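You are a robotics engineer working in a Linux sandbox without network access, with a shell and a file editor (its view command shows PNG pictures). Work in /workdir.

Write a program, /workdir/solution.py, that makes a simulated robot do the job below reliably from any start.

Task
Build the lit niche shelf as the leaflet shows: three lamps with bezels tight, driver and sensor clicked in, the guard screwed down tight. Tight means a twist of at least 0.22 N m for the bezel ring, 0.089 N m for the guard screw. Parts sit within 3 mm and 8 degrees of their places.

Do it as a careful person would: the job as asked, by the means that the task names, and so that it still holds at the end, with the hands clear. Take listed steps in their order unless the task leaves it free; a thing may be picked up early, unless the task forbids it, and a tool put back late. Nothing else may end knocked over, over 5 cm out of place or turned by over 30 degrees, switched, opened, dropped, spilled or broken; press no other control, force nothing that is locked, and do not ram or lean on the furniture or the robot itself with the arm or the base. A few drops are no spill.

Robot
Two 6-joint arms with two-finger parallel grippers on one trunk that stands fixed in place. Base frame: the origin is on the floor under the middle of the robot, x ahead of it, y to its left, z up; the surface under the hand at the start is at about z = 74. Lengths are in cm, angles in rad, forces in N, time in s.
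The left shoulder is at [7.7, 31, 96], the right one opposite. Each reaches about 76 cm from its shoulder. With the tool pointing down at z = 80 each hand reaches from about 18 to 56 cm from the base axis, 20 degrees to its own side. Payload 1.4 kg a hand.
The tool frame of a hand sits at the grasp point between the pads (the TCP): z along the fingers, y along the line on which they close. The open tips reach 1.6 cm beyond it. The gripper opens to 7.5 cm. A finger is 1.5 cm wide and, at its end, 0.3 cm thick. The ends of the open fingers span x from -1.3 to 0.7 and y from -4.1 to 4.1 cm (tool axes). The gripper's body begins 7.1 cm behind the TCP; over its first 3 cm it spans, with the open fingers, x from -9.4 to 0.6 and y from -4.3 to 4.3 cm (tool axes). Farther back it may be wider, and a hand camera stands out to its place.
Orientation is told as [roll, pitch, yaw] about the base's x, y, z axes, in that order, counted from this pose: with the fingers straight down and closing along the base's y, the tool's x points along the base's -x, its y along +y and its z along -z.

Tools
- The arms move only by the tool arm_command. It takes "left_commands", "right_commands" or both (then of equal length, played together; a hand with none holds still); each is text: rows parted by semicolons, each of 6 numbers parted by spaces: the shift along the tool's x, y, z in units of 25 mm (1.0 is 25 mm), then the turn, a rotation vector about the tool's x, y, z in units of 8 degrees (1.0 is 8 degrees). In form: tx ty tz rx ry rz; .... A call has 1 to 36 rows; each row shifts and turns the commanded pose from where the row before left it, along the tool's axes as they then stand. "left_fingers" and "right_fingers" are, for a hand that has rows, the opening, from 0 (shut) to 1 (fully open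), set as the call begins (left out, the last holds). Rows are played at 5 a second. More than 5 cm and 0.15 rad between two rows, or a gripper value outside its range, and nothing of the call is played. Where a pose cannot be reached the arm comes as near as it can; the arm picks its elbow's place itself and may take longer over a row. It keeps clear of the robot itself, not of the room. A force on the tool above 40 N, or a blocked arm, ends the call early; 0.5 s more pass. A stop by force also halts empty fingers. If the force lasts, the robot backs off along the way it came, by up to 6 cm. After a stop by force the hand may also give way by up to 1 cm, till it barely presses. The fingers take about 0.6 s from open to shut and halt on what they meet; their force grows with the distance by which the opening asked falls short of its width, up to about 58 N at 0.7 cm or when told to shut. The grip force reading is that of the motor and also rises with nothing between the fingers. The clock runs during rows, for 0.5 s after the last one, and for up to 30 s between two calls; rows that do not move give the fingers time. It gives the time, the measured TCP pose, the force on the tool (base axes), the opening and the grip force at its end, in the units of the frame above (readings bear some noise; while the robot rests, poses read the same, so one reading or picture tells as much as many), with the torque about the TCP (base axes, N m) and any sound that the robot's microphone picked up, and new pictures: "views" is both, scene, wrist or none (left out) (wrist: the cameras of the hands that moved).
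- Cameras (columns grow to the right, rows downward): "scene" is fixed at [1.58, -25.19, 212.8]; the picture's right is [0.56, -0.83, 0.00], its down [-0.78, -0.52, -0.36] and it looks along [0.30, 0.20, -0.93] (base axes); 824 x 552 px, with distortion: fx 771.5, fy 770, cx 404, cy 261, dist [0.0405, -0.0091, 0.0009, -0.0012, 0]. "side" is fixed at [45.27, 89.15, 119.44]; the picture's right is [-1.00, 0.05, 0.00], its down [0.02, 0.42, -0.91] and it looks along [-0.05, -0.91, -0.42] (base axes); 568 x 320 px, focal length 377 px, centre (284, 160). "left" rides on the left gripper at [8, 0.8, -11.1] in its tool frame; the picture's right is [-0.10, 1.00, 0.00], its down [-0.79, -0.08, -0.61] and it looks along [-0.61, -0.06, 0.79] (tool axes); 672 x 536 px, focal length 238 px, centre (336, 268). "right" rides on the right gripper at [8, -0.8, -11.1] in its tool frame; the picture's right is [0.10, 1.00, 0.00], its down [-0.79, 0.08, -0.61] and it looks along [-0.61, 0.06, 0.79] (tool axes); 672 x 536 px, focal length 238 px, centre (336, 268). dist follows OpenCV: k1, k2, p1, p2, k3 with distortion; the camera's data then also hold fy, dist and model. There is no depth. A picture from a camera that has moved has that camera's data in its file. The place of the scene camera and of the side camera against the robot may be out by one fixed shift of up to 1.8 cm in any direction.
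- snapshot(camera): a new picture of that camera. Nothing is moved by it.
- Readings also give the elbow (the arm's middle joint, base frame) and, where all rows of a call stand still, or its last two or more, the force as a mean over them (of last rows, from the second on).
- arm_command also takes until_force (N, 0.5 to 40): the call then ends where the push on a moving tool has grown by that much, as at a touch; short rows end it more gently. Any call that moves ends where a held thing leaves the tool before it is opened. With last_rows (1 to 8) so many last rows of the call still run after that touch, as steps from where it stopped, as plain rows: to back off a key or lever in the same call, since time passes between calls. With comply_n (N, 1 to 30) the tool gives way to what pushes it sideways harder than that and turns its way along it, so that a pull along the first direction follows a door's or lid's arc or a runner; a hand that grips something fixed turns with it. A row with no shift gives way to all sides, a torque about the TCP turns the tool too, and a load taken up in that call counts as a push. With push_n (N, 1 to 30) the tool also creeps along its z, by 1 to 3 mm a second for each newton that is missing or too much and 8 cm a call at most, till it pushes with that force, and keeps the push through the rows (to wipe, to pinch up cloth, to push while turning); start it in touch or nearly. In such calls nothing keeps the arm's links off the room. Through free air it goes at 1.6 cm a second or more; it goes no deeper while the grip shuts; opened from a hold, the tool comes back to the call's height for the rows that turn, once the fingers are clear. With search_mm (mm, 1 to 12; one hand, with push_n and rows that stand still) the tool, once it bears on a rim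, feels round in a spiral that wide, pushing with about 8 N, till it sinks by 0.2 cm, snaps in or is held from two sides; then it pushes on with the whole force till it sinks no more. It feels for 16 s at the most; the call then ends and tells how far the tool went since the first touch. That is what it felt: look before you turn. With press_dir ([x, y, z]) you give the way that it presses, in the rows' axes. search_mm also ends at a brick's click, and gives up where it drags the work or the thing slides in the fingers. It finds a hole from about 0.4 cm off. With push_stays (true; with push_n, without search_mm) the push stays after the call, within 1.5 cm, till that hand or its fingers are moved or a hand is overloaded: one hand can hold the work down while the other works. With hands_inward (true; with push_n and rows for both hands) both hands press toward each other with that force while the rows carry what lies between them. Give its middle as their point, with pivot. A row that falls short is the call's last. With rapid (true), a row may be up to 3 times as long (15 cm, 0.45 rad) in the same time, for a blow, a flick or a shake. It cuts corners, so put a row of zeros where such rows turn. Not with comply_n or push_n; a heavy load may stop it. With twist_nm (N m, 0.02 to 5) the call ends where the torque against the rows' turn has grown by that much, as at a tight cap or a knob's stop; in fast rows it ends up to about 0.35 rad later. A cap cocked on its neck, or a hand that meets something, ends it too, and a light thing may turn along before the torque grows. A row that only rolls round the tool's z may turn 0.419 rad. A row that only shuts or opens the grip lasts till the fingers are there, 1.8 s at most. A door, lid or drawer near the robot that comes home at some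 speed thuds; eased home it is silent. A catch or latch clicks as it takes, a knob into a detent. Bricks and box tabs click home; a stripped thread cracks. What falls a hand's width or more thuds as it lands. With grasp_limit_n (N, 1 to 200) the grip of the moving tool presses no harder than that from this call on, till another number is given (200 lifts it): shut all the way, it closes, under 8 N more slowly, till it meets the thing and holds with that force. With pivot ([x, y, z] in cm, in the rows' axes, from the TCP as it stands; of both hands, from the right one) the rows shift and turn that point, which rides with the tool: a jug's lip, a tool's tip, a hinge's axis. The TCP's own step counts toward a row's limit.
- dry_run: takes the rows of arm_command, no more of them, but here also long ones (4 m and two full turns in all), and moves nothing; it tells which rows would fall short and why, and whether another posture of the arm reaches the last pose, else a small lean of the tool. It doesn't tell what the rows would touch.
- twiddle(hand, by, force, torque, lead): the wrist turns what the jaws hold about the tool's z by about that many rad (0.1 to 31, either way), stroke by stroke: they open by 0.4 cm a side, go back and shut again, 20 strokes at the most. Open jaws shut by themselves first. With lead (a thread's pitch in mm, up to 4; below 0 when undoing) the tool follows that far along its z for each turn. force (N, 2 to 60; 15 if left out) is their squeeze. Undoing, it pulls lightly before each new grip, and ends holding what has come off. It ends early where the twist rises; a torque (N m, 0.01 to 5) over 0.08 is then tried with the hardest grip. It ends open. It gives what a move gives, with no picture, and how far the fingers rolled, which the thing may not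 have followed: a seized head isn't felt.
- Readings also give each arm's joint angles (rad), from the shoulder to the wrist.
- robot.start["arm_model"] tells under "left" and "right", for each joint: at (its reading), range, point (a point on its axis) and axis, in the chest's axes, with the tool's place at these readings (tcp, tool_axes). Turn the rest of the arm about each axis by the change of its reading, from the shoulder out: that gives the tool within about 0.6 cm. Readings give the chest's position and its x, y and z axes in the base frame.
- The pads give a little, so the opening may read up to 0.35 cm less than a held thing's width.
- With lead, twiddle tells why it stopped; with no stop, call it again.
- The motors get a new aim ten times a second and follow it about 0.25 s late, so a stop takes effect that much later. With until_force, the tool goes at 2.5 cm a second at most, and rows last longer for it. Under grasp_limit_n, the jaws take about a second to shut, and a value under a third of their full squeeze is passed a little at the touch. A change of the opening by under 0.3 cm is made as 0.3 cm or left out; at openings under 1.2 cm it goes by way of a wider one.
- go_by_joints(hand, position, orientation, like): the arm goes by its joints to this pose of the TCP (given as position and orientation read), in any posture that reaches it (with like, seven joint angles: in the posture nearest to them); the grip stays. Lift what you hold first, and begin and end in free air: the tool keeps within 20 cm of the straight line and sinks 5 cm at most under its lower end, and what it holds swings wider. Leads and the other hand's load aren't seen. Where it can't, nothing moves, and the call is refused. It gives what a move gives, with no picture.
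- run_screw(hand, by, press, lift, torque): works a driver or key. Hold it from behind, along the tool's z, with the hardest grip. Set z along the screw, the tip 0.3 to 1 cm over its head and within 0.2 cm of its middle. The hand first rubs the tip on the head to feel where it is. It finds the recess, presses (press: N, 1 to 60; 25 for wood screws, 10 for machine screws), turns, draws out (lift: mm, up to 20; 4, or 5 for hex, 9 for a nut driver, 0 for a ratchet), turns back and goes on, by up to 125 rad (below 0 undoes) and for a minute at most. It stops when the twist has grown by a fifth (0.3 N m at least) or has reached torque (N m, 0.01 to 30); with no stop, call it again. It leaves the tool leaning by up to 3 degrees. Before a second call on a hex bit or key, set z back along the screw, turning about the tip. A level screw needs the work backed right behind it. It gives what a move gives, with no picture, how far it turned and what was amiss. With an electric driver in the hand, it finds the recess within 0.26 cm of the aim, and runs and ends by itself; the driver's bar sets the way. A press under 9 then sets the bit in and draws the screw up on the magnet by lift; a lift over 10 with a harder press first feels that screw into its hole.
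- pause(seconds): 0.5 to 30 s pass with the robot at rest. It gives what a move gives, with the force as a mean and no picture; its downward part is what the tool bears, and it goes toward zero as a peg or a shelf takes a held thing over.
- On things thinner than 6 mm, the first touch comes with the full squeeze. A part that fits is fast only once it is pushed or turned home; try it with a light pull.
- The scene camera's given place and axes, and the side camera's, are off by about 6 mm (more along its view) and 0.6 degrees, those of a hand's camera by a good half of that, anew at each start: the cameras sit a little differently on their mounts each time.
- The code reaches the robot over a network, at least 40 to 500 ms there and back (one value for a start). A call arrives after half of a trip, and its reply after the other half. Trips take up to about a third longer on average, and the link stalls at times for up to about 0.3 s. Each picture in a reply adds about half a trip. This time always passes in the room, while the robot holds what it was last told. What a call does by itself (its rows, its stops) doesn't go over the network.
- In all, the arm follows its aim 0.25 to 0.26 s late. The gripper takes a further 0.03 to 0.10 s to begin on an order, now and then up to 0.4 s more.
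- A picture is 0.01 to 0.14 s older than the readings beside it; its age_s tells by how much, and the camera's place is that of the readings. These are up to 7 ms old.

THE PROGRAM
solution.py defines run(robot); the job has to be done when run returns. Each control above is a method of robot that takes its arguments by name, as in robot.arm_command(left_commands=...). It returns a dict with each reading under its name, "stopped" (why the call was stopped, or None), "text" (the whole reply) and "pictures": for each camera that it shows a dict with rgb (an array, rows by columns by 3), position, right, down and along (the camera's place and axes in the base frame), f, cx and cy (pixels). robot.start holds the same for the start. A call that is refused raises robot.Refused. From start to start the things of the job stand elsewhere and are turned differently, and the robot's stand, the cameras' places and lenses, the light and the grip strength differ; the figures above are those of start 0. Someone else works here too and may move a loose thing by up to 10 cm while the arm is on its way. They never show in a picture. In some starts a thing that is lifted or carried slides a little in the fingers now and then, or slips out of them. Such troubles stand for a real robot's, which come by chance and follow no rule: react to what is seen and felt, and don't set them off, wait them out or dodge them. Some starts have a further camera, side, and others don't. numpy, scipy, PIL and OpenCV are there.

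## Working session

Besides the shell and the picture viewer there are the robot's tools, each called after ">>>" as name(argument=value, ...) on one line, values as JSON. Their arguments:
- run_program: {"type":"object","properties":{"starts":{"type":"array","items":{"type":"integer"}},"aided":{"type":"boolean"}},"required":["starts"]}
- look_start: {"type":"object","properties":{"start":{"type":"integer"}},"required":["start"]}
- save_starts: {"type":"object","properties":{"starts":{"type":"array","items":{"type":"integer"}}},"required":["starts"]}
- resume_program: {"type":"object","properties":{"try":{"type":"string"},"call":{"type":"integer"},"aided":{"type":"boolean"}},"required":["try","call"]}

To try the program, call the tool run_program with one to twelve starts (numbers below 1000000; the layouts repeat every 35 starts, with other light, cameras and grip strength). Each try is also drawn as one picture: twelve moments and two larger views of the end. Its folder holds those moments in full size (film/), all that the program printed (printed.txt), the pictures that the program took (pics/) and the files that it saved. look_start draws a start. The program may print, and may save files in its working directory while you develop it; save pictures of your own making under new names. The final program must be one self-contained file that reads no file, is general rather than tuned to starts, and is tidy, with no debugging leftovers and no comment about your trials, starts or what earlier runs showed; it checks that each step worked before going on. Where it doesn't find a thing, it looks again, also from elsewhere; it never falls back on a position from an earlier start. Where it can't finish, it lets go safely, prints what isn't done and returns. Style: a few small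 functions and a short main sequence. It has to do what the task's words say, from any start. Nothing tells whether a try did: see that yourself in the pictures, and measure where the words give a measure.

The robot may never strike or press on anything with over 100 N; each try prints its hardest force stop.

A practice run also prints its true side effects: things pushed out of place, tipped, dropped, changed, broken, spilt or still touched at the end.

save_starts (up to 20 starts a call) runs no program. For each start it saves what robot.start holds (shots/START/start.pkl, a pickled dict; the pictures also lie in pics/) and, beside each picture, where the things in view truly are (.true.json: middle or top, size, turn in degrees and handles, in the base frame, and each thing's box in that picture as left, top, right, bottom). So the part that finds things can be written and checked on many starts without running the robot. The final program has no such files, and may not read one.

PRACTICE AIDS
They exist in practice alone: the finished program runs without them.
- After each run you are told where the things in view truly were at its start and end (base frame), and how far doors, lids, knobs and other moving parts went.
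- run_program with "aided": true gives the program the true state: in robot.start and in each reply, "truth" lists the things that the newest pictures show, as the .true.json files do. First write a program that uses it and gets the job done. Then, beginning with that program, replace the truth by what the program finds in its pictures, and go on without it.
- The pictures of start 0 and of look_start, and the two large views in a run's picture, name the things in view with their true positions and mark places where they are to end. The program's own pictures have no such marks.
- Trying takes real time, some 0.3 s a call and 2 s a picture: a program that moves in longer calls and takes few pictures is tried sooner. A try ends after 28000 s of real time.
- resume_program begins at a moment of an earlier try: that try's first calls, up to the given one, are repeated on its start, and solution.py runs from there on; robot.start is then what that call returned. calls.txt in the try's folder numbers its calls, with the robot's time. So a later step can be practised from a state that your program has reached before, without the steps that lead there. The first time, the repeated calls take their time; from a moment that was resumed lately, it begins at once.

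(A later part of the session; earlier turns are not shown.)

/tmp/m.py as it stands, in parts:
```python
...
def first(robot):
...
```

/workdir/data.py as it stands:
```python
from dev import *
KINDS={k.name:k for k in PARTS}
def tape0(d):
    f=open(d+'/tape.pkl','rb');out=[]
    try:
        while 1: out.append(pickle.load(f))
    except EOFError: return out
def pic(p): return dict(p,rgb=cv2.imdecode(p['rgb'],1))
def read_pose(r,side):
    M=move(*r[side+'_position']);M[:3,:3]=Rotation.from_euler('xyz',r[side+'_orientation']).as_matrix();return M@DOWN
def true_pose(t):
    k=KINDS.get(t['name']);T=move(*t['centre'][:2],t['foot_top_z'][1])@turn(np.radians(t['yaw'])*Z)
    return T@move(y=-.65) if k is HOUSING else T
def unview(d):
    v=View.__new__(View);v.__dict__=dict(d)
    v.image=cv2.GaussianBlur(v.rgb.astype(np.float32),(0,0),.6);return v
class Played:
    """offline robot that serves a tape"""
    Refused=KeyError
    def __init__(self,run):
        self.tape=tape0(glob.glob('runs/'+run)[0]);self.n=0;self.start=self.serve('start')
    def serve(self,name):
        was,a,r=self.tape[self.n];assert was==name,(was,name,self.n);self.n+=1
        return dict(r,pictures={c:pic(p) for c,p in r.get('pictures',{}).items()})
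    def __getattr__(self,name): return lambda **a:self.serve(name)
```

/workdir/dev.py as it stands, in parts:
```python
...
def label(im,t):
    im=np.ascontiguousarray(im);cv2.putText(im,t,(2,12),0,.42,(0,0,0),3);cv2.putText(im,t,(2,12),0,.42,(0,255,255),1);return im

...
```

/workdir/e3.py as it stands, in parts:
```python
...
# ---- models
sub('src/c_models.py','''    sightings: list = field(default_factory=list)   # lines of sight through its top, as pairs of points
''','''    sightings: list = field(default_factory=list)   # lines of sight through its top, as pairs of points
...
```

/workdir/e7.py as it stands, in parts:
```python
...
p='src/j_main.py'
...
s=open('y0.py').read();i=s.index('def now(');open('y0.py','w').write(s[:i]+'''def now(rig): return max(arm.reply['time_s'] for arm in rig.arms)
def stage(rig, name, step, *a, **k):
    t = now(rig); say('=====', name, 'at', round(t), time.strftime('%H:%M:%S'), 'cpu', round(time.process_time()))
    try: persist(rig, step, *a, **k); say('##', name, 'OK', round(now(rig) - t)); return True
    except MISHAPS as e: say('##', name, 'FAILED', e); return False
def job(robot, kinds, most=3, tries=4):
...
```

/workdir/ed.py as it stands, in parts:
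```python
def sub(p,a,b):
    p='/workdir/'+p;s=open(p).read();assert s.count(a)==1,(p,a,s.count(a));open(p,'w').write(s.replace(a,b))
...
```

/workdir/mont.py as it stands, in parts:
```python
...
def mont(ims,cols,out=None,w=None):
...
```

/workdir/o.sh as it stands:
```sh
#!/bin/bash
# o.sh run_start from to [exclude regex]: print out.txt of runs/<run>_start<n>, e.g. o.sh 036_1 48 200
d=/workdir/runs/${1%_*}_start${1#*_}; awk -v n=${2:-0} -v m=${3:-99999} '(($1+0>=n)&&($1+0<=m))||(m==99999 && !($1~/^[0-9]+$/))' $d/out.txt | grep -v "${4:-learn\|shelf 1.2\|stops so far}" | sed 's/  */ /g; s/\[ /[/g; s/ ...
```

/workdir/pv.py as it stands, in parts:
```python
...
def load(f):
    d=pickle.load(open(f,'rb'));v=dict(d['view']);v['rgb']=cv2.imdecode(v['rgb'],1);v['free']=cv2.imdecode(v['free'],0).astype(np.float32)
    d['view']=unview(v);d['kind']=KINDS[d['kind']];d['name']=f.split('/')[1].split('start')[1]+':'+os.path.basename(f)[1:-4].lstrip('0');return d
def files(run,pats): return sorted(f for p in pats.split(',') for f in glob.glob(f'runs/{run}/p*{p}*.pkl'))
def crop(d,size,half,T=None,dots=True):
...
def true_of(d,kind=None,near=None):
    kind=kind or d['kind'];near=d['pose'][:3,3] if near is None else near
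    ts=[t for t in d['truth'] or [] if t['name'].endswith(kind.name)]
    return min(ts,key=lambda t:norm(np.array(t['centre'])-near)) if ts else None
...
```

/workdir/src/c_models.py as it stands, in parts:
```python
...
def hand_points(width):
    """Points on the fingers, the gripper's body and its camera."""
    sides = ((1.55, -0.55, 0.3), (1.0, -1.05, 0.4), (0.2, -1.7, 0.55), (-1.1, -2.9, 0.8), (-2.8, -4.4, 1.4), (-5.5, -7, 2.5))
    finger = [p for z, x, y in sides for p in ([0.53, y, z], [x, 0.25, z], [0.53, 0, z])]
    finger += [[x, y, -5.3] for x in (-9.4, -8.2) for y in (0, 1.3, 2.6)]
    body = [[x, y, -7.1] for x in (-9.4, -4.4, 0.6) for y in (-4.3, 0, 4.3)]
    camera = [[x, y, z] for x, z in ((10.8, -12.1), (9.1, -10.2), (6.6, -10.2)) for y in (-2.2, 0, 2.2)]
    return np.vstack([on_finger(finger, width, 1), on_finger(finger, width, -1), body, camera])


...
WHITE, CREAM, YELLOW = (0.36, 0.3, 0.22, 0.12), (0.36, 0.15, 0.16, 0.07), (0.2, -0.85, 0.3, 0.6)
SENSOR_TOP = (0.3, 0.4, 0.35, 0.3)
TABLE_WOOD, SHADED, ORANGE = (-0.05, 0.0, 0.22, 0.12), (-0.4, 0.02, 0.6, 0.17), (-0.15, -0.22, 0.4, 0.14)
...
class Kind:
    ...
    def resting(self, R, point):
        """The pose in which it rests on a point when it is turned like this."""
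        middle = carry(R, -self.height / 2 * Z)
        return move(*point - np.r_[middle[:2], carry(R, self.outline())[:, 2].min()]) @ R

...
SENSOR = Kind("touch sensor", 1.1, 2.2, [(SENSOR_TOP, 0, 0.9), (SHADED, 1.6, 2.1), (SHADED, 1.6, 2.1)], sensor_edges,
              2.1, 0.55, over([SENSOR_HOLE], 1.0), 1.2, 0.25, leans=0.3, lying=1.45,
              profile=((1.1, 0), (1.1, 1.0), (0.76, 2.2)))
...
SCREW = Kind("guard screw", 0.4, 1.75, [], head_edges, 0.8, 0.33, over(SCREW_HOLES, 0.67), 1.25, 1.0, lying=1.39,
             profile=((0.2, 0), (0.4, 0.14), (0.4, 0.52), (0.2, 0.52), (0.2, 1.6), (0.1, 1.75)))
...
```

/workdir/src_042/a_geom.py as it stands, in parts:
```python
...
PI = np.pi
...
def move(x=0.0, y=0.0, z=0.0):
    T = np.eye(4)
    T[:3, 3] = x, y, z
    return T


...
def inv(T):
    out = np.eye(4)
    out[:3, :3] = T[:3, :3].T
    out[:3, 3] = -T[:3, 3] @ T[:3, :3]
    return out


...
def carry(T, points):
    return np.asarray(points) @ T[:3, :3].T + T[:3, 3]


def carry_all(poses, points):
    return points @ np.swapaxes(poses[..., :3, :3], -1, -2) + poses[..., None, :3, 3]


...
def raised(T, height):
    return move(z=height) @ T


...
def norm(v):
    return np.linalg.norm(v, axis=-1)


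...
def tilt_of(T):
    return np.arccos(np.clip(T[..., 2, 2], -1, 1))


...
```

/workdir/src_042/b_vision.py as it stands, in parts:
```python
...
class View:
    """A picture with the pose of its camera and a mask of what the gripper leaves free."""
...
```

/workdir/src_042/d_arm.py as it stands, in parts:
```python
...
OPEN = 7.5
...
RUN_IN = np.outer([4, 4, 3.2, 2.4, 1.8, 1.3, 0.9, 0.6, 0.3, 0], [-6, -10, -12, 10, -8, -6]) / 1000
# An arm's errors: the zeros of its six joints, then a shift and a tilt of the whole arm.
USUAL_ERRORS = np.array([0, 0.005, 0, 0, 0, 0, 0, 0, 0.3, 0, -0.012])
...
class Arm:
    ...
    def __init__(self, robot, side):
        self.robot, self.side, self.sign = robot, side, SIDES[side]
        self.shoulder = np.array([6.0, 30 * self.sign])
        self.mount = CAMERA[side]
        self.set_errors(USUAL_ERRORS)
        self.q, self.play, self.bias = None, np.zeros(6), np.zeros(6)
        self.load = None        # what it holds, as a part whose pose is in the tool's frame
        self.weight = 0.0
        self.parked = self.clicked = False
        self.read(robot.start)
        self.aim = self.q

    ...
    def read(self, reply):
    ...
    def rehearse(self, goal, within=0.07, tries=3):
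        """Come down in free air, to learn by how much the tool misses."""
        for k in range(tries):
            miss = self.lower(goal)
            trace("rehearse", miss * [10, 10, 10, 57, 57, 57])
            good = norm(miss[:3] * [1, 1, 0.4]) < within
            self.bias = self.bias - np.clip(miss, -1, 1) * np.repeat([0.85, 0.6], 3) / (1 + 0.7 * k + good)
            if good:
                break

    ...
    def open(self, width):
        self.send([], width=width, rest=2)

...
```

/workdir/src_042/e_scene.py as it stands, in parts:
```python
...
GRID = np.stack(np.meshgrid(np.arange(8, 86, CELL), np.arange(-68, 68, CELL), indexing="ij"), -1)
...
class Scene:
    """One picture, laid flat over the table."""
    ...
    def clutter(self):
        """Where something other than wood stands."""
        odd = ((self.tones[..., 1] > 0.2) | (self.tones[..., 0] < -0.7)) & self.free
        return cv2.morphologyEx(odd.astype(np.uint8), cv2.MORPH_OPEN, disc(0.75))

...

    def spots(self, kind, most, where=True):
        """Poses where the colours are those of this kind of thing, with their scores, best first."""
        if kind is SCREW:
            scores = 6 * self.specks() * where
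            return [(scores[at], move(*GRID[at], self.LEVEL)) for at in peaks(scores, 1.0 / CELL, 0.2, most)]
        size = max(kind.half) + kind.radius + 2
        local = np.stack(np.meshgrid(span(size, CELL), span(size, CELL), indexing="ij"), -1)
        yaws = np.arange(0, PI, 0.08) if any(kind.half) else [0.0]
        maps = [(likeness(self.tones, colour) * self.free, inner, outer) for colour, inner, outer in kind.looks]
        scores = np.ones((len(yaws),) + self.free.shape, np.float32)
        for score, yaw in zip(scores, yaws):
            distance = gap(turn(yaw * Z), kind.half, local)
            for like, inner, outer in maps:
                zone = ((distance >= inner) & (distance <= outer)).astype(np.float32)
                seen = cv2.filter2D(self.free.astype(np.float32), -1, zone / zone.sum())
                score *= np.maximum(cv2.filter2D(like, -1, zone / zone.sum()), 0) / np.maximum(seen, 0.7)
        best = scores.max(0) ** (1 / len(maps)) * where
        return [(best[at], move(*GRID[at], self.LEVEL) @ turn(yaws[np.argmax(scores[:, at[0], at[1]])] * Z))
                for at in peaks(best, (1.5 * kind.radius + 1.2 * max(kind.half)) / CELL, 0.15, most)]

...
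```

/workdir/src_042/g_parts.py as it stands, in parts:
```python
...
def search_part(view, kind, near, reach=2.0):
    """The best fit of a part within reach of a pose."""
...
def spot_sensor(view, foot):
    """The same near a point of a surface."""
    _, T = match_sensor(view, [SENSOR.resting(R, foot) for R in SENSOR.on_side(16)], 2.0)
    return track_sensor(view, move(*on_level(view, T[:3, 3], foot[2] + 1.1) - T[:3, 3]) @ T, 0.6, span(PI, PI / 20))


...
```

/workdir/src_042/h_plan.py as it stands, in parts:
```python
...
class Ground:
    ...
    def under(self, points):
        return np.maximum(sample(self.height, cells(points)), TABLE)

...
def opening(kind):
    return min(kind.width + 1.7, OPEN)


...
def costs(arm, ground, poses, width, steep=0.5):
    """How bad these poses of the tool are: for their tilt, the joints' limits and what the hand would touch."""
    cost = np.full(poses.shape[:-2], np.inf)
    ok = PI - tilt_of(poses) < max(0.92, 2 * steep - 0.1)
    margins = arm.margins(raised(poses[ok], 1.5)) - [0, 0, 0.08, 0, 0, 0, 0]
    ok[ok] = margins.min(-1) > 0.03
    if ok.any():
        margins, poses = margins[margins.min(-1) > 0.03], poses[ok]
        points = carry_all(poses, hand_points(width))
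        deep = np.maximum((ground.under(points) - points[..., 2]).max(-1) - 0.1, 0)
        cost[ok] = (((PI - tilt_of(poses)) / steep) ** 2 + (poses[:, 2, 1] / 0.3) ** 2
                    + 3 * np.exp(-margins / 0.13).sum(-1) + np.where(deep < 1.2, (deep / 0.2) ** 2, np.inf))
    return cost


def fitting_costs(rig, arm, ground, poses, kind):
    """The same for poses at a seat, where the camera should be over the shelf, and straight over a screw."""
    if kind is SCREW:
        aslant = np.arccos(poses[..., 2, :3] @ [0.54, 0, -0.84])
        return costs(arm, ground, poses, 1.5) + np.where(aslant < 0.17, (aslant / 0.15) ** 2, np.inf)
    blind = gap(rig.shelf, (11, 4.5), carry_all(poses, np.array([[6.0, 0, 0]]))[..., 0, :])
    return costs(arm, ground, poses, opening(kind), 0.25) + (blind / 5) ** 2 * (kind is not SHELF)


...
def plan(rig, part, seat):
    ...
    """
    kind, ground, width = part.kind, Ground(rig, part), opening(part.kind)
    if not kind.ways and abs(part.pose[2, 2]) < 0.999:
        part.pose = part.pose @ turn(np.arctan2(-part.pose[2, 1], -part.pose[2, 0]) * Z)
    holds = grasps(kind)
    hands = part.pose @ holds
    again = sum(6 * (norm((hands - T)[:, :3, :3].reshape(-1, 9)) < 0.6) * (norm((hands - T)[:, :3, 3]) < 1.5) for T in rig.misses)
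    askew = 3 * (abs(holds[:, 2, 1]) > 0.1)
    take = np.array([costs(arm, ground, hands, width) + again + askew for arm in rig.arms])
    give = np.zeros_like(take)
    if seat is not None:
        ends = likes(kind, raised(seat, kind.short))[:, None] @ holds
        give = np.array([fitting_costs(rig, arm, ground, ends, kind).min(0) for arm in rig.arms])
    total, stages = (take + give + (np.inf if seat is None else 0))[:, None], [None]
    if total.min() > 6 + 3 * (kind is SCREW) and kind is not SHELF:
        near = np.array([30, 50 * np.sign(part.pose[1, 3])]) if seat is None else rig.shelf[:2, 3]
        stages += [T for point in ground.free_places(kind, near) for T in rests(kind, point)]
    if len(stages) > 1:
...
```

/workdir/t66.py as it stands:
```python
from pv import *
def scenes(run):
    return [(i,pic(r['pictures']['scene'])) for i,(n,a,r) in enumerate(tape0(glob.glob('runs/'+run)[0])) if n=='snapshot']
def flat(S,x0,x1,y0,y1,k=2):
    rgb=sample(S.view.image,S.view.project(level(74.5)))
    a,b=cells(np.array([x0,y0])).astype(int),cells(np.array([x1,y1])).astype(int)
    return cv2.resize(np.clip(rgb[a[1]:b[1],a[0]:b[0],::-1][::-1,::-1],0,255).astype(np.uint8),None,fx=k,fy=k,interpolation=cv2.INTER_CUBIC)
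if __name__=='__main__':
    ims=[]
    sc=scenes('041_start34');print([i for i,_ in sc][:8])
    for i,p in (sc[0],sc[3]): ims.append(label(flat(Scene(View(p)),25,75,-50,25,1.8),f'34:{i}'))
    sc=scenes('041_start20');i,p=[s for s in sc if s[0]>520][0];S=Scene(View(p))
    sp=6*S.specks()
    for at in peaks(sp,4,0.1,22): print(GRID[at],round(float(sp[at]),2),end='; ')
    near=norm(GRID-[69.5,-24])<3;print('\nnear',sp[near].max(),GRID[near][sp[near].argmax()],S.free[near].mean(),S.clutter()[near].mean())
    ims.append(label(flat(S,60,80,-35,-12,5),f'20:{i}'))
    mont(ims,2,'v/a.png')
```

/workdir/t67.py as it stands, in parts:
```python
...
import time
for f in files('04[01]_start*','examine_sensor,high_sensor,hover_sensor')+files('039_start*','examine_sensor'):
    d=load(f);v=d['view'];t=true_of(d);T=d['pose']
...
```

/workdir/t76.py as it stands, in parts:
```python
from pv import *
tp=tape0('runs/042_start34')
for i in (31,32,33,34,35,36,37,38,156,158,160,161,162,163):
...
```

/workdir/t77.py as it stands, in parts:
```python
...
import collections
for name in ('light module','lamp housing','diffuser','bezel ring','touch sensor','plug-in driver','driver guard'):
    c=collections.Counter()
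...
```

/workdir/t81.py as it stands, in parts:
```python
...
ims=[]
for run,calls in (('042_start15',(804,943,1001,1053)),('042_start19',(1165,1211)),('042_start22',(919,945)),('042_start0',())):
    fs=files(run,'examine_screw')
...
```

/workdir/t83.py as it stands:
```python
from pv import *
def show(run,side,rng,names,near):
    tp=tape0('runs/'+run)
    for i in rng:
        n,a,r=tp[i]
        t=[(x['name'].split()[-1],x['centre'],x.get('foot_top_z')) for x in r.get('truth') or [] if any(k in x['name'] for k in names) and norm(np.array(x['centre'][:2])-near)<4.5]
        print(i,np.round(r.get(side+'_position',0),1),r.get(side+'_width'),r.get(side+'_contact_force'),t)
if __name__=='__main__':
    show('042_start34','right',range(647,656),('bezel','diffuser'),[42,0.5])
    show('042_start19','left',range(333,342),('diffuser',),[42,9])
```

```bash
cd /workdir; cat > t84.py <<'E'
from pv import *
ims=[]
for run,c in (('042_start34',465),('042_start19',327),('042_start19',331),('042_start19',334)):
    d=load(files(run,f'{c:04d}')[0]);H=d['hand'];S=d['shelf']
    P=carry(H,hand_points(d['width']));loc=carry(inv(S),P)
    k=np.argsort(P[:,2])
    print(run,c,'tilt',np.degrees(PI-tilt_of(H)).round(),'tcp',H[:3,3],'camera pts (shelf frame)',loc[-9:][np.argsort(loc[-9:,2])[:3]].round(1).tolist(), 'base',P[-9:][np.argmin(P[-9:,2])])
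    im=d['view'].rgb[...,::-1].copy();ims.append(label(cv2.resize(im,None,fx=.55,fy=.55,interpolation=cv2.INTER_AREA),d['name']))
mont(ims,4,'v/a.png')
E
rm -f v/a.png; python3 t84.py; ./o.sh 042_19 300 326 "learn\|shelf 1.2\|settle" 150; ./o.sh 042_34 440 464 "learn\|shelf 1.2\|settle" 150 | grep "plan\|rehe\|seat"
```

```text
042_start34 465 tilt 42.0 tcp [42.476  0.712 80.476] camera pts (shelf frame) [[3.2, -2.9, 15.6], [2.1, -4.8, 15.7], [1.1, -6.8, 15.8]] base [40.809  3.574 92.37 ]
042_start19 327 tilt 53.0 tcp [43.877  9.032 79.92 ] camera pts (shelf frame) [[15.2, -4.2, 14.1], [14.1, -6.1, 14.4], [13.0, -8.0, 14.7]] base [42.811 14.622 90.876]
042_start19 331 tilt 29.0 tcp [43.999  8.001 80.368] camera pts (shelf frame) [[10.7, 0.5, 14.6], [9.5, -1.2, 15.2], [9.0, 2.0, 15.6]] base [38.839  9.917 91.42 ]
042_start19 334 tilt 53.0 tcp [45.215  8.149 79.991] camera pts (shelf frame) [[15.2, -3.9, 14.1], [14.1, -5.7, 14.5], [13.1, -7.6, 14.8]] base [44.265 13.802 90.927]
 301 load False 0.8 35 [-3. 0.1 -0.6 -0. -0.1 0.]
 302 rehearse [1.2 0.5 2.2 -0.2 -0.2 -0.1]
 303 rehearse [-0.6 0. -0.2 -0.1 -0.1 -0.]
 304 load False 0.86 36 [0.1 0. -0.2 -0. -0.2 -0.]
 305 off seat [-0.4 -0.7 0.9] [-0. -0.1 -0.]
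 306 load True 0.83 39 [10.3 1.3 -6.4 -2.1 -24.6 0.]
 306 off seat [-8.1 -10.6 9.4] [19.9 14.1 -0.5]
 307 rehearse [7.4 -0.5 11.7 -1. -1.1 0.6]
 308 rehearse [4.7 0.4 10. -1.1 -1. 0.7]
 309 rehearse [4.5 0.5 9.6 -1.1 -1.1 0.8]
 310 load True 0.56 25 [-9.5 0.7 5.4 -1.5 -11.6 -0.6]
 311 off seat [-2.5 -1.8 6.1] [-1.6 -0.4 1.1]
 313 load True 0.93 38 [1.7 0.3 -10.5 -3.7 14.3 -4.3]
 313 off seat [1.3 4.2 13.4] [-18.3 -2.8 1.3]
 314 rehearse [-2.8 0.7 5.7 -1.4 1.3 0.7]
 315 rehearse [-2.3 1.1 4.5 -0.7 1.1 0.4]
 316 rehearse [-1.8 1.3 3.4 -0.2 0.9 0.1]
 317 load True 0.62 28 [-3.4 0.6 1.5 1. -23.6 0.9]
 318 off seat [-0.3 1.1 11.8] [1.1 2.4 -0.7]
 320 load True 0.88 35 [4.8 0.2 -5.4 -1.6 28.1 -4.9]
 320 off seat [3.2 7.8 16.2] [-26.3 -6.1 -1.1]
 321 rehearse [-6.3 0.4 7.8 -1.1 2.1 0.4]
 322 rehearse [-5. 1.3 5.5 -0.4 2.1 0.2]
 323 rehearse [-4.7 1.3 4.6 -0.5 1.9 -0.2]
 324 load True 0.74 32 [-5.7 0.6 0.4 -1.1 -29. 1.6]
 325 off seat [6.9 -1.8 14.4] [-1.3 1.6 1.1]
 440 rehearse [0.7 -1. 1. -0.1 0. -0.2]
 441 rehearse [-0.4 0.1 -0.6 -0. -0.1 -0.1]
 443 off seat [0.8 0.1 7.2] [0. 0.1 0.]
 445 off seat [-5.7 -8.1 8.6] [-20.2 1.6 -0.6]
 446 rehearse [4.4 -1.5 10.2 -1.1 -0.6 0.3]
 447 rehearse [6. -1.2 9.4 -1.6 -1.1 0.4]
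 448 rehearse [4.2 1.5 6.3 -1.1 -0.6 0.8]
 450 off seat [5. -1.2 17.3] [2.1 0.9 0.8]
 452 off seat [7.4 -0.2 18.5] [2.3 0.2 1.]
 453 rehearse [2.5 3.5 1.5 -0.4 -0.3 0.5]
 454 rehearse [3.5 -2.5 5.9 -0.9 -0.6 0.5]
 455 rehearse [1.4 -1.7 4.1 -0.9 -0.4 0.2]
 457 off seat [3.5 -2.1 14.7] [0.4 0.7 0.6]
 459 off seat [4.2 -2.6 15.6] [0.5 0.1 0.9]
 460 rehearse [3.9 -2.1 3.2 -0.8 -1.3 -0.]
 461 rehearse [0.2 0.3 -0.3 0.9 -0.9 -0.1]
 463 off seat [0.1 -1.5 10.4] [-0.9 -0.1 0.3]
```

View /workdir/v/a.png

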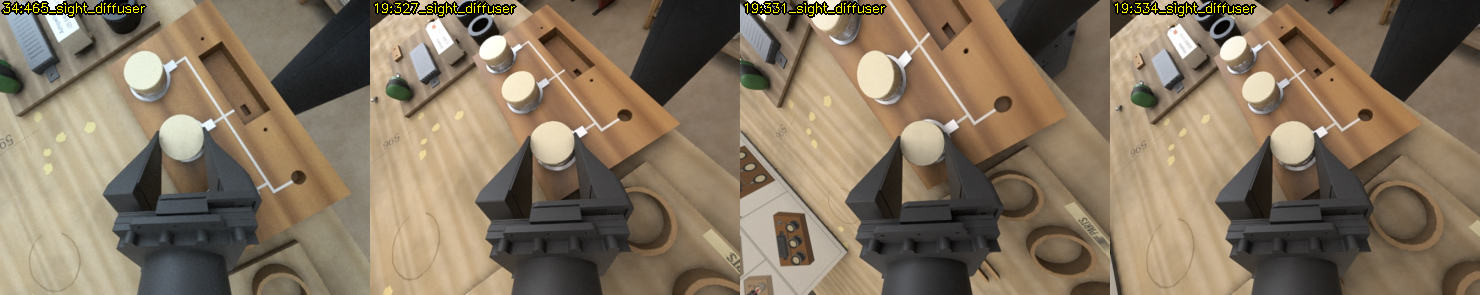

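```bash
cd /workdir; cat > t85.py <<'E'
from t83 import *
tp=tape0('runs/042_start34')
for i in (650,653,654,663): print(i,[(x['name'].split()[-1],x['centre'],x.get('foot_top_z')) for x in tp[i][2].get('truth') or [] if x['name'] in('diffuser','bezel ring','light module','lamp housing') and 35<x['centre'][0]<47 and abs(x['centre'][1])<6], len(tp[i][2].get('truth') or []))
ims=[crop(load(f),300,90,dots=False) for f in files('042_start34','0647,0650,0654,0663')]
import re
L=open('runs/042_start0/out.txt').read().split('\n')
for l in L:
    if 'sensor' in l and ('plan' in l or 'examine' in l or 'TROU' in l): print(re.sub(' +',' ',l)[:150])
fs=files('042_start0','examine_sensor')
ims+=[crop(load(f),300,70) for f in fs[1:4]]
c=[int(l.split()[0]) for l in open('runs/042_start19/out.txt') if 'sensor does not sit' in l]
for l in open('runs/042_start19/out.txt'):
    if 'check touch' in l: print(re.sub(' +',' ',l)[:150],end='')
ims+=[crop(load(f),300,50) for f in files('042_start19',f'{c[0]:04d}')]
mont(ims,4,'v/a.png')
E
rm -f v/a.png; python3 t85.py | cut -c1-220 | awk 'NR<16 || /check/'
```

```text
650 [] 0
653 [] 0
654 [] 0
663 [] 0
 670 examine touch sensor right [ 49.9 -48.8 75.1] 0.86 [0.5 0.8 0.1] tilt 174.0
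 670 plan touch sensor [ 50.3 -47.9 74.1] tilt 174.0 right direct inf best 17.6 take 2.8 hand tilt 48.0 (array([ 35. , -28.8, 76.1]), np.float64(83.0)
 692 examine touch sensor right [ 35. -27.6 76.4] 0.35 [-0.6 -0.5 -0.2] tilt 22.0
 694 examine touch sensor right [ 34.1 -27.7 76. ] 0.35 [-2.5 1. 0.3] tilt 164.0
 696 examine touch sensor right [ 46.1 -20.8 76. ] 0.35 [0.7 0.7 0. ] tilt 180.0
 698 examine touch sensor right [ 45.6 -30.7 76. ] 0.3 [0.5 0.7 0.2] tilt 166.0
 721 examine touch sensor right [ 44.6 -22.7 76. ] 0.42 [1.6 2.4 0.2] tilt 16.0
 723 examine touch sensor right [ 35.1 -27.9 76. ] 0.25 [-0.6 -1.5 0.2] tilt 29.0
 725 examine touch sensor right [ 44.1 -30.6 76. ] 0.28 [0.2 0.4 0.3] tilt 162.0
 727 examine touch sensor right [ 32.1 -34.1 76. ] 0.36 [-0.6 0.6 0. ] tilt 180.0
 731 examine touch sensor left [31.9 28.5 76. ] 0.28 [-0.9 -0.8 0. ] tilt 180.0
 764 check touch sensor [ 0.8 -0.5 0. ] 0.2750823233371591 [-0.2 0.2 -0. ]
 778 check touch sensor [-0. 0.4 0. ] 0.5142437655328536 [6.4 6.3 0. ]
```

View /workdir/v/a.png

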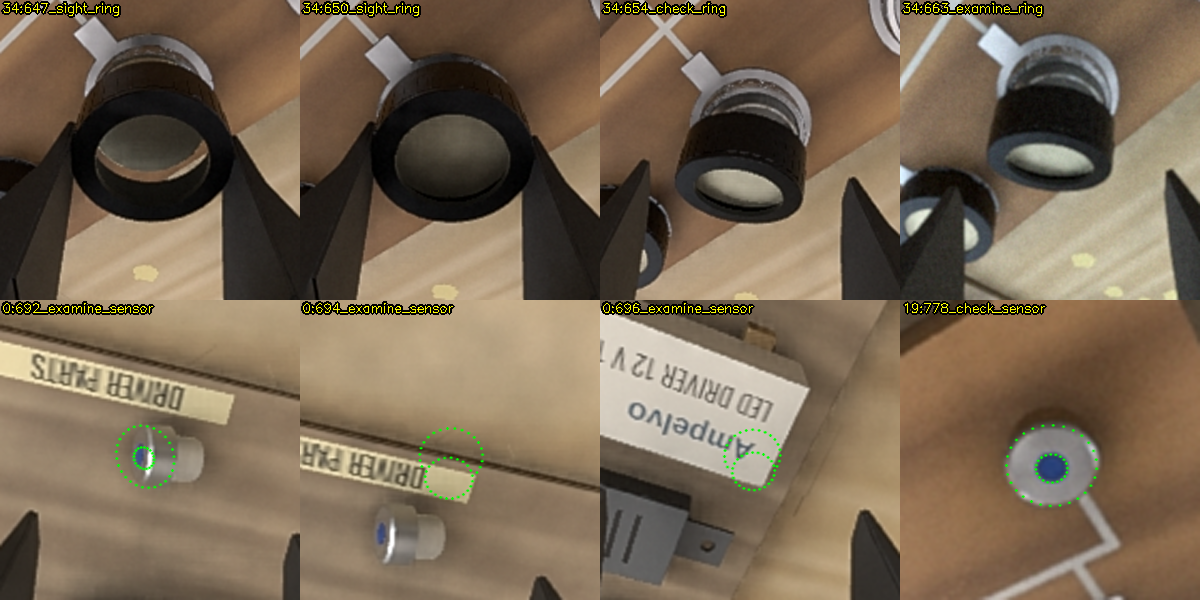

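```bash
cd /workdir; ./o.sh 042_20 690 730 "learn\|shelf 1.2\|settle" 170; cat > t86.py <<'E'
from t83 import *
tp=tape0('runs/042_start20')
for i in range(715,725):
    r=tp[i][2];print(i,[r.get('right_'+k) for k in ('position','orientation','contact_force','elbow')])
class R: 
    def surface(s,p): return 74.9
rows=[]
for run in sorted(glob.glob('runs/04[012]*')):
    for f in sorted(glob.glob(run+'/p*examine_sensor*'))[:7]:
        d=load(f);t=true_of(d,SENSOR);p=carry(d['pose'],-1.1*Z)
        if not t: continue
        near=norm((np.array(t['centre'])-p)[:2])<2.5
        z=t['foot_top_z'];lying=abs(z[1]-z[0]-2.2)>0.05 or t['size'][2]!=2.2 if 'size' in t else None
        foot=np.r_[p[:2],74.9 if z[0]>74.5 else 74]
        m,T=spot_sensor(d['view'],foot);fit=search_part(d['view'],SENSOR,SENSOR.resting(move(),foot))
        rows.append((near,round(m,2),round(fit.share,2),int(np.degrees(tilt_of(fit.pose))),d['name']))
for r in sorted(rows): print(*r,end='; ')
E
python3 t86.py | cut -c1-3000
```

```text
 699 end 2.2 5.62 22.3 [0.7 -1.3 -3.3] twists [22 21 21 23 22 23 17 24 22 26 31 37 52 52]
 702 track bezel ring 0.88 [0. -0.1 -0.1] tilt 0.0
 702 check bezel ring [-0.1 -0.6 0.] -0.5809439893589285 [0.3 0.1 -0.]
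 702 ## fix OK 172
 702 ===== sensor0 at 1530 05:40:21 cpu 85
 707 examine touch sensor right [57. -38.5 75.1] 0.91 [-0.3 0.1 0.1] tilt 174.0
 707 plan touch sensor [56.6 -38.3 74.1] tilt 174.0 right direct inf best 18.2 take 2.1 hand tilt 42.0 (array([35. , -20.3, 76.1]), np.float64(83.0))
 709 track touch sensor 0.86 [0.1 0.2 -0.1] tilt 175.0
 711 track touch sensor 0.81 [0. 0.1 -0.] tilt 175.0
 713 rehearse [0.7 0.4 1.9 0.2 -0.1 0.3]
 714 rehearse [0.5 -0.6 0.5 -0.1 -0.2 0.1]
 715 lowered [-0.6 -0.5 0.4 -0. -0.2 0.1]
 717 shut 2.05 28.5
 720 ! 1578.9 right ['the right forearm leant on something, up to 7 N']
 721 ! 1580.0 right ['the right forearm leant on something, up to 7 N']
 728 examine touch sensor right [36.3 -18.5 76.9] 0.23 [0.9 -0.6 -0.7] tilt 20.0
 730 examine touch sensor right [37.6 -18.3 76.] 0.87 [-0. 0.3 -0.1] tilt 74.0
 730 plan touch sensor [37.6 -19.1 76.2] tilt 74.0 right direct 6.8 best 6.8 take 2.4 hand tilt 44.0 None
715 [[56.35, -37.31, 75.63], [-0.07, -0.751, -0.754], [-1.6, -0.7, 1.4], [27.99, -30.4, 113.21]]
716 [[56.39, -37.34, 75.6], [-0.072, -0.751, -0.757], [-2.1, 0.2, 0.5], [27.99, -30.4, 113.21]]
717 [[56.42, -37.34, 75.62], [-0.068, -0.752, -0.761], [0.3, -0.4, 1.0], [27.98, -30.51, 113.2]]
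718 [[56.16, -37.3, 77.02], [-0.077, -0.746, -0.754], [4.6, -0.3, -3.2], [27.4, -30.39, 113.9]]
719 [[35.55, -18.41, 80.05], [0.07, 0.86, 1.654], [-2.8, -3.5, 1.7], [24.29, -13.12, 109.11]]
720 [[36.87, -17.62, 78.22], [-0.023, 0.81, 1.576], [0.5, -1.7, 4.4], [24.79, -12.98, 108.3]]
721 [[36.9, -17.57, 78.2], [-0.026, 0.803, 1.571], [1.3, 0.9, -0.7], [24.79, -13.1, 108.4]]
722 [[36.91, -17.55, 78.18], [-0.031, 0.803, 1.564], [1.0, 1.1, 0.0], [24.78, -12.99, 108.3]]
723 [[36.91, -17.55, 80.97], [-0.03, 0.805, 1.566], [4.7, 4.1, -2.8], [24.21, -13.59, 109.89]]
724 [[22.1, -49.66, 91.0], [-0.023, 0.019, -0.749], [0.8, -0.2, -0.4], [9.89, -34.48, 122.12]]
False 0.43 0.54 36 0:1421_examine_sensor; False 0.45 0.37 179 0:694_examine_sensor; False 0.48 0.26 165 0:698_examine_sensor; False 0.52 0.35 179 22:805_examine_sensor; False 0.53 0.33 179 7:841_examine_sensor; False 0.53 0.35 18 0:1396_examine_sensor; False 0.54 0.4 179 22:807_examine_sensor; False 0.54 0.42 179 7:839_examine_sensor; False 0.54 0.44 19 0:721_examine_sensor; False 0.55 0.35 18 0:1394_examine_sensor; False 0.55 0.46 18 7:866_examine_sensor; False 0.56 0.42 17 0:696_examine_sensor; True 0.71 0.94 0 31:882_examine_sensor; True 0.71 1.0 0 19:742_examine_sensor; True 0.72 0.83 0 13:629_examine_sensor; True 0.72 0.85 0 22:764_examine_sensor; True 0.72 0.92 0 24:773_examine_sensor; True 0.73 0.85 0 11:697_examine_sensor; True 0.73 0.85 0 24:1418_examine_sensor; True 0.73 0.92 0 15:681_examine_sensor; True 0.74 0.85 0 5:752_examine_sensor; True 0.75 0.88 0 24:1440_examine_sensor; True 0.76 0.79 0 7:761_examine_sensor; True 0.82 0.91 173 20:707_examine_sensor; True 0.83 0.79 179 7:813_examine_sensor; True 0.83 0.88 173 22:711_examine_sensor; True 0.83 0.91 173 22:780_examine_sensor; True 0.83 0.93 172 22:763_examine_sensor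; True 0.83 0.93 173 7:717_examine_sensor; True 0.84 0.46 54 0:692_examine_sensor; True 0.84 0.86 173 0:670_examine_sensor; True 0.84 0.88 173 0:1367_examine_sensor; True 0.86 0.44 49 0:723_examine_sensor; True 0.87 0.23 18 20:728_examine_sensor; True 0.87 0.51 168 20:730_examine_sensor; True 0.88 0.51 168 20:741_examine_sensor; True 0.93 0.42 168 22:801_examine_sensor; True 0.94 0.33 0 0:1392_examine_sensor; True 0.94 0.42 168 22:803_examine_sensor; True 0.94 0.44 168 22:830_examine_sensor; True 0.94 0.56 163 7:835_examine_sensor; True 0.95 0.31 18 0:1419_examine_sensor; True 0.95 0.42 23 0:1390_examine_sensor; True 0.95 0.42 169 7:864_examine_sensor; True 0.95 0.42 179 22:743_examine_sensor; True 0.95 0.44 167 7:837_examine_sensor; True 0.96 0.4 171 22:732_examine_sensor; True 0.98 0.37 168 7:738_examine_sensor; 
```

```bash
cd /workdir; ./o.sh 042_13 812 872 "learn\|shelf 1.2\|rehearse\|0\.[0-2][0-9]* \[.*tilt" 150 | head -30; cat > t87.py <<'E'
from pv import *
fs=[f for f in files('042_start13','screw') if 815<int(os.path.basename(f)[1:5])<830]
ims=[crop(load(f),240,30) for f in fs][:5]
from t66 import *
for run,call,xy in (('042_start13',196,(40.9,49.2)),('042_start31',180,(47.8,49.3))):
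    i,p=min(scenes(run),key=lambda s:abs(s[0]-call));S=Scene(View(p))
    m=cv2.GaussianBlur(S.tones,(0,0),1.2);near=norm(GRID-xy)<4
    at=np.unravel_index(np.argmin(np.where(near,m[...,1],9)),near.shape);print(GRID[at],m[at]*100,np.median(S.tones[near&(S.tones[...,1]>.2)],0)*100,S.clutter()[near].sum()/16)
mont(ims,5,'v/a.png')
E
rm -f v/a.png; python3 t87.py
```

```text
 813 track guard screw 0.79 [-0.1 -0. -0.] tilt 0.0
 813 check guard screw [-0.5 -0.3 0.] -0.018894828126292396 [0. -0. -0.]
 813 ## screw0 OK 142
 813 ===== screw1 at 2074 05:45:53 cpu 171
 820 settle guard screw [0.6 4.6 4.6 8.] [32.6 -40.8 75.7]
 820 settle guard screw [10. 47.4 254.6 15.5] [32.6 -40.7 75.6]
 820 examine guard screw right [32.6 -41.2 73.6] 0.57 [0. 0.4 1.1] tilt 0.0
 820 plan guard screw [32.6 -40.7 75.6] tilt 0.0 right direct 2.8 best 2.8 take 0.7 hand tilt 24.0 None
 822 track guard screw 0.7 [-0.1 -0. -0.] tilt 0.0
 822 settle guard screw [0.6 4.6 4.6 8.] [32.5 -40.8 75.7]
 824 track guard screw 0.76 [-0.3 0.2 0.] tilt 0.0
 824 settle guard screw [16.9 71. 288. 8.8] [32.4 -40.6 74.9]
 827 lowered [-0. -1.4 8.4 -0.7 0.2 0.2]
 828 TROUBLE the fingers met something beside the guard screw
 834 scene shelf 0.6762589928057554
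 839 settle guard screw [0.6 4.6 4.6 8.] [32.5 -40.7 74.5]
 839 settle guard screw [18.9 5.9 102.6 9.8] [32. -40.7 75.3]
 839 examine guard screw right [32.4 -40.6 74.] 0.49 [0.5 -0.3 1.2] tilt 80.0
 839 plan guard screw [32. -40.7 75.3] tilt 80.0 right direct inf best 8.3 take 0.0 hand tilt 2.0 (array([41.9, -15.2, 75.4]), np.float64(80.0))
 841 track guard screw 0.48 [0. -0. 0.] tilt 80.0
 841 settle guard screw [0.6 4.6 4.6 8.] [32.5 -40.6 74.5]
 843 track guard screw 0.52 [-0. -0.2 -0.] tilt 80.0
 843 settle guard screw [6.5 8.1 123.1 8.3] [32.3 -40.7 74.7]
 847 lowered [0.9 -1.2 4. -0.1 -0.3 -0.1]
 849 shut 0.77 47.2
 862 settle guard screw [4.6 0.6 4.6 8.] [42.1 -15.5 76.7]
 862 settle guard screw [8.7 6.5 143.4 8.3] [42.2 -15.4 76.4]
 862 examine guard screw right [42.8 -15.4 75.3] 0.63 [-0.6 -0. 0.2] tilt 0.0
 862 plan guard screw [42.2 -15.4 76.4] tilt 0.0 right direct 2.8 best 2.8 take 0.7 hand tilt 24.0 None
 864 track guard screw 0.79 [0. 0.2 0.] tilt 0.0
[40.   50.75] [ -9.351 -38.724  16.325] [ 4.349 23.676 -2.963] 5.3125
[48.  45.5] [-46.854 -19.96    1.478] [ 9.314 23.537 -3.036] 6.0625
```

View /workdir/v/a.png

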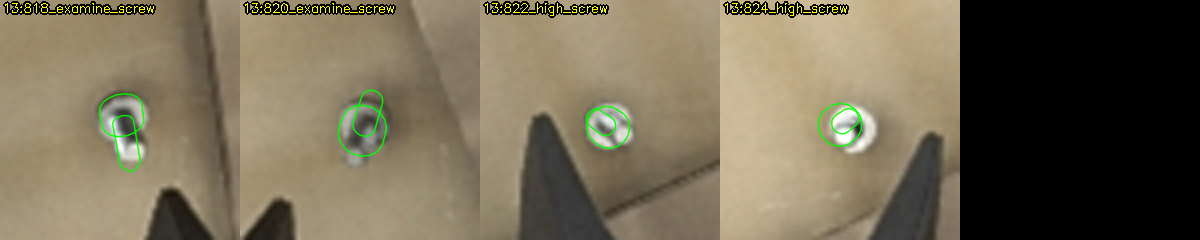

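```bash
cd /workdir; cat > t88.py <<'E'
from pv import *
import re
for run in sorted(glob.glob('runs/042_*')):
    L=open(run+'/out.txt').read().split('\n');on=False;seq=[];out=[]
    tp=None
    for l in L:
        if '===== screw' in l: on=True
        if not on or not l.strip() or not l.split()[0].isdigit(): continue
        c=int(l.split()[0])
        if 'off seat' in l:
            tp=tp or [{k:v for k,v in r.items() if 'position' in k or 'contact' in k} for n,a,r in tape0(run)]
            d=pickle.load(open(glob.glob(f'{run}/p{c:04d}_*')[0],'rb'));s=d['side']
            h=float(re.findall(r'\[(.*?)\]',l)[0].split()[2]);seq.append((h,10*tp[c][s+'_position'][2],tp[c][s+'_contact_force'][2]))
        elif seq and ('TROUBLE' in l or 'check guard' in l or 'track guard' in l):
            out.append(f'{c} '+' '.join(f'{h:.1f}/{z-seq[0][1]+seq[0][0]:.1f}' for h,z,f in seq)+' '+(l.split('screw')[-1][:9] if 'track' in l else l.strip()[-14:]));seq=[]
    print(run[14:],'|'.join(out))
E
python3 t88.py | cut -c1-420
```

```text
0 1221 5.2/5.2 5.1/4.1 e measured one|1458 15.4/15.4 12.7/12.5  0.0 [-0.
11 932 5.4/5.4 4.0/3.4  0.68 [-0|1017 6.6/6.6 4.4/4.8  0.68 [-0
13 813 -0.3/-0.3 -3.2/-2.8  0.79 [-0
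15 886 5.1/5.1 3.0/2.6  0.72 [-0|1166 15.7/15.7 13.7/13.1  0.35 [-0
19 1035 3.8/3.8 1.2/1.7  0.78 [0.|1415 1.3/1.3 1.6/1.4 1.6/1.6 1.6/1.3 -0.0/-1.2  0.69 [ 0
20 1014 17.0/17.0 13.5/10.6  0.34 [-0|1245 15.8/15.8 14.3/12.2  0.35 [-0
22 902 3.0/3.0 -0.1/-0.6  0.75 [-0|1211 -1.1/-1.1 -1.0/-1.1 -1.0/-1.3 -1.0/-1.0 -3.5/-3.5  0.84 [-0
24 992 2.7/2.7 2.4/2.6 -1.0/-0.4  0.72 [-0|1086 0.6/0.6 -1.9/-1.4  0.76 [-0
31 1037 2.4/2.4 -0.4/0.3  0.68 [ 0|1096 6.4/6.4 6.0/5.9 6.1/6.2 5.4/5.6 6.7/6.5 5.1/5.3  0.34 [-0
34 1318 -0.1/-0.1 0.1/0.0 -1.0/-0.9 -0.3/-0.3 -1.0/-0.8 -1.0/-1.0 -0.3/-0.4 -0.5/-0.6 -1.0/-0.8 does not go in|1375 7.2/7.2 7.9/7.5 7.4/6.7 7.2/6.5 5.3/4.7  0.28 [0.|1592 1.1/1.1 -1.5/-0.7  0.69 [-0
5 912 1.9/1.9 -0.4/-0.2  0.69 [-0|981 16.1/16.1 e measured one|1062 13.7/13.7 17.3/15.8 17.6/14.0 18.7/10.8 e measured one|1170 14.9/14.9 15.8/15.1 15.5/14.1 15.7/13.4 14.8/8.0 14.6/6.6 e measured one
7 1017 -0.0/0.0 -2.4/-2.5  0.77 [ 0|1092 3.5/3.5 3.2/3.1 3.5/3.4 3.2/3.0 3.4/3.0 3.2/3.1 3.2/2.9 3.2/3.0 3.1/3.0 does not go in|1167 4.9/4.9 5.3/5.6 5.0/5.3 5.4/5.4 5.6/5.7 4.9/4.9 5.2/5.5 5.3/5.2 5.5/5.5 does not go in|1243 2.7/2.7 2.3/2.4 2.3/2.2 2.6/2.5 2.4/2.4 3.2/3.2 2.9/2.8 2.7/2.6 2.5/2.4 does not go in|1315 8.0/8.0 8.3/7.9 7.9/7.7 7.3/7.1 7.7/7.4 8.1/7.8 7.6/7.2 7.3/6.9 7.6/7.4 does not go in
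```

```bash
cd /workdir; cp -r src src_042b; cat ed.py; cat > e1.py <<'E'
from ed import *
# ---- hand model and costs
sub('c_models','''    sides = ((1.55, -0.55, 0.3), (1.0, -1.05, 0.4), (0.2, -1.7, 0.55), (-1.1, -2.9, 0.8), (-2.8, -4.4, 1.4), (-5.5, -7, 2.5))
''','''    sides = ((1.55, -0.55, 0.3), (1.0, -1.05, 0.4), (0.2, -1.7, 0.55), (-1.1, -2.9, 0.8), (-2.0, -3.7, 1.1),
             (-2.8, -4.4, 1.4), (-4.1, -5.7, 2.0), (-5.5, -7, 2.5))
''')
sub('c_models','''SENSOR_TOP = (0.3, 0.4, 0.35, 0.3)''','''SENSOR_TOP, PALE = (0.3, 0.4, 0.35, 0.3), (0.15, 0.27, 0.45, 0.13)''')
sub('h_plan','''        points = carry_all(poses, hand_points(width))
        deep = np.maximum((ground.under(points) - points[..., 2]).max(-1) - 0.1, 0)
''','''        hand = hand_points(width)
        points, spare = carry_all(poses, hand), np.minimum(0.05 * norm(hand[:, ::2] - [0, 1.55]), 0.5) - 0.13
        deep = np.maximum((ground.under(points) - points[..., 2] + spare).max(-1), 0)
''')
sub('h_plan','''costs(arm, ground, poses, 1.5) +''','''costs(arm, ground, raised(poses, -0.3), 1.5) +''')
sub('h_plan','''    return min(kind.width + 1.7, OPEN)''','''    return min(kind.width + 1.7, OPEN)''')
sub('h_plan','''    take = np.array([costs(arm, ground, hands, width) + again + askew for arm in rig.arms])
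''','''    aslant = np.where((kind is SCREW) & (abs(hands[:, 2, 1]) > 0.15), np.inf, 0)     # both fingers have to touch down
    take = np.array([costs(arm, ground, hands, width) + again + askew + aslant for arm in rig.arms])
''')
# ---- the arm
sub('d_arm','''            self.bias = self.bias - np.clip(miss, -1, 1) * np.repeat([0.85, 0.6], 3) / (1 + 0.7 * k + good)
''','''            self.bias = np.clip(self.bias - miss * np.repeat([0.85, 0.6], 3) / (1 + 0.7 * k + good), -MOST_BIAS, MOST_BIAS)
''')
sub('d_arm','''# An arm's errors:''','''MOST_BIAS = np.repeat([0.7, 0.02], 3)
# An arm's errors:''')
sub('d_arm','''        self.weight = 0.0
''','''        self.origin = None      # the pose of the tool at which that was taken
        self.weight = 0.0
''')
# ---- scene
sub('e_scene','''    def spots(self, kind, most, where=True):
        """Poses where the colours are those of this kind of thing, with their scores, best first."""''','''    def spots(self, kind, most, where=True, looks=None):
        """Poses where the colours are those of this kind of thing, with their scores, best first."""''')
sub('e_scene','''for colour, inner, outer in kind.looks]''','''for colour, inner, outer in looks or kind.looks]''')
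E
sed -n 1,60p src/a_geom.py; grep -n "def \|^class " src/a_geom.py src/b_vision.py | cut -c1-150
```

```text
def sub(p,a,b):
    p='/workdir/'+p;s=open(p).read();assert s.count(a)==1,(p,a,s.count(a));open(p,'w').write(s.replace(a,b))
def cut(p,a,b,new):
    "replace from the start of text a up to (not including) text b; b=None: to the end"
    p='/workdir/'+p;s=open(p).read();assert s.count(a)==1,(p,a,s.count(a));i=s.index(a);j=len(s) if b is None else s.index(b,i+1)
    open(p,'w').write(s[:i]+new+s[j:])
from contextlib import suppress
from copy import copy
from dataclasses import dataclass, field

import cv2
import numpy as np
from scipy.linalg import block_diag
from scipy.spatial.transform import Rotation

TABLE = 74.0
X, Y, Z = np.eye(3)
PI = np.pi


class Trouble(Exception):
    """A step did not work out."""


class Unreachable(Trouble):
    """No hand can get there."""


class Stopped(Trouble):
    """A move ended early."""


MISHAPS = (Trouble, ValueError, IndexError, cv2.error)  # the last three come of pictures that show nothing useful


# ---------------------------------------------------------------- poses (4 x 4, cm and rad)

def move(x=0.0, y=0.0, z=0.0):
    T = np.eye(4)
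    T[:3, 3] = x, y, z
    return T


def turn(vector):
    T = np.eye(4)
    T[:3, :3] = cv2.Rodrigues(np.array(vector, float))[0]
    return T


def spin(axis, angle):
    """The turn about an axis for an angle, or the turns for an array of them."""
    K, a = np.pad(np.cross(np.eye(3), axis), (0, 1)), np.asarray(angle)[..., None, None]
    return np.eye(4) + np.sin(a) * K + (1 - np.cos(a)) * (K @ K)


def inv(T):
    out = np.eye(4)
    out[:3, :3] = T[:3, :3].T
    out[:3, 3] = -T[:3, 3] @ T[:3, :3]
    return out


def step_of(T):
    """Shift and rotation vector of a pose."""
    return np.r_[T[:3, 3], Rotation.from_matrix(T[:3, :3]).as_rotvec()]

src/a_geom.py:15:class Trouble(Exception):
src/a_geom.py:19:class Unreachable(Trouble):
src/a_geom.py:23:class Stopped(Trouble):
src/a_geom.py:32:def move(x=0.0, y=0.0, z=0.0):
src/a_geom.py:38:def turn(vector):
src/a_geom.py:44:def spin(axis, angle):
src/a_geom.py:50:def inv(T):
src/a_geom.py:57:def step_of(T):
src/a_geom.py:62:def pose_of(step):
src/a_geom.py:66:def carry(T, points):
src/a_geom.py:70:def carry_all(poses, points):
src/a_geom.py:74:def between(A, B, t):
src/a_geom.py:78:def raised(T, height):
src/a_geom.py:82:def swung(T, vector):
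src/a_geom.py:87:def norm(v):
src/a_geom.py:91:def yaw_of(T):
src/a_geom.py:95:def tilt_of(T):
src/a_geom.py:99:def wrap(angle):
src/a_geom.py:103:def span(reach, step):
src/a_geom.py:108:def shifted(T, xs, ys, zs=(0.0,)):
src/a_geom.py:116:def gap(T, half, points):
src/a_geom.py:122:def hand_at(point, yaw, tilt=0.0):
src/a_geom.py:139:def links(q, sign):
src/a_geom.py:151:def forward(q, sign):
src/a_geom.py:155:def inverse(T, sign):
src/a_geom.py:176:def jacobian(q, sign):
src/a_geom.py:184:def body_clearance(poses):
src/b_vision.py:5:class View:
src/b_vision.py:8:    def __init__(self, picture, pose=None):
src/b_vision.py:22:    def eye(self):
src/b_vision.py:25:    def project(self, points):
src/b_vision.py:37:    def hide(self, points, margin=2):
src/b_vision.py:44:def sample(image, pixels):
src/b_vision.py:59:def arc(centre, radius, rises, n=32, start=0.0, end=2 * PI):
src/b_vision.py:65:def line(a, b, across, rises, step=0.5):
src/b_vision.py:72:def rectangle(centre, x, y, rises, step=0.5, corner=0.15):
src/b_vision.py:79:def drum(eye, radius, top, bottom, rises, n=36):
src/b_vision.py:94:def placed(T, edges):
src/b_vision.py:98:def unhidden(edges, eye, T, half, radius, height=3.0):
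src/b_vision.py:106:def draw_edges(view, edges, poses):
src/b_vision.py:118:def find_edges(view, edges, T, reach):
src/b_vision.py:135:class Fit:
src/b_vision.py:143:    def __init__(self, view, model, guess, spread, reaches=(5, 3, 2, 2), start=None, axes=None, scale=1e-4):
src/b_vision.py:164:    def misses(view, edges, found, across, T):
src/b_vision.py:173:def edge_scores(view, edges, poses, blur=1.5):
```

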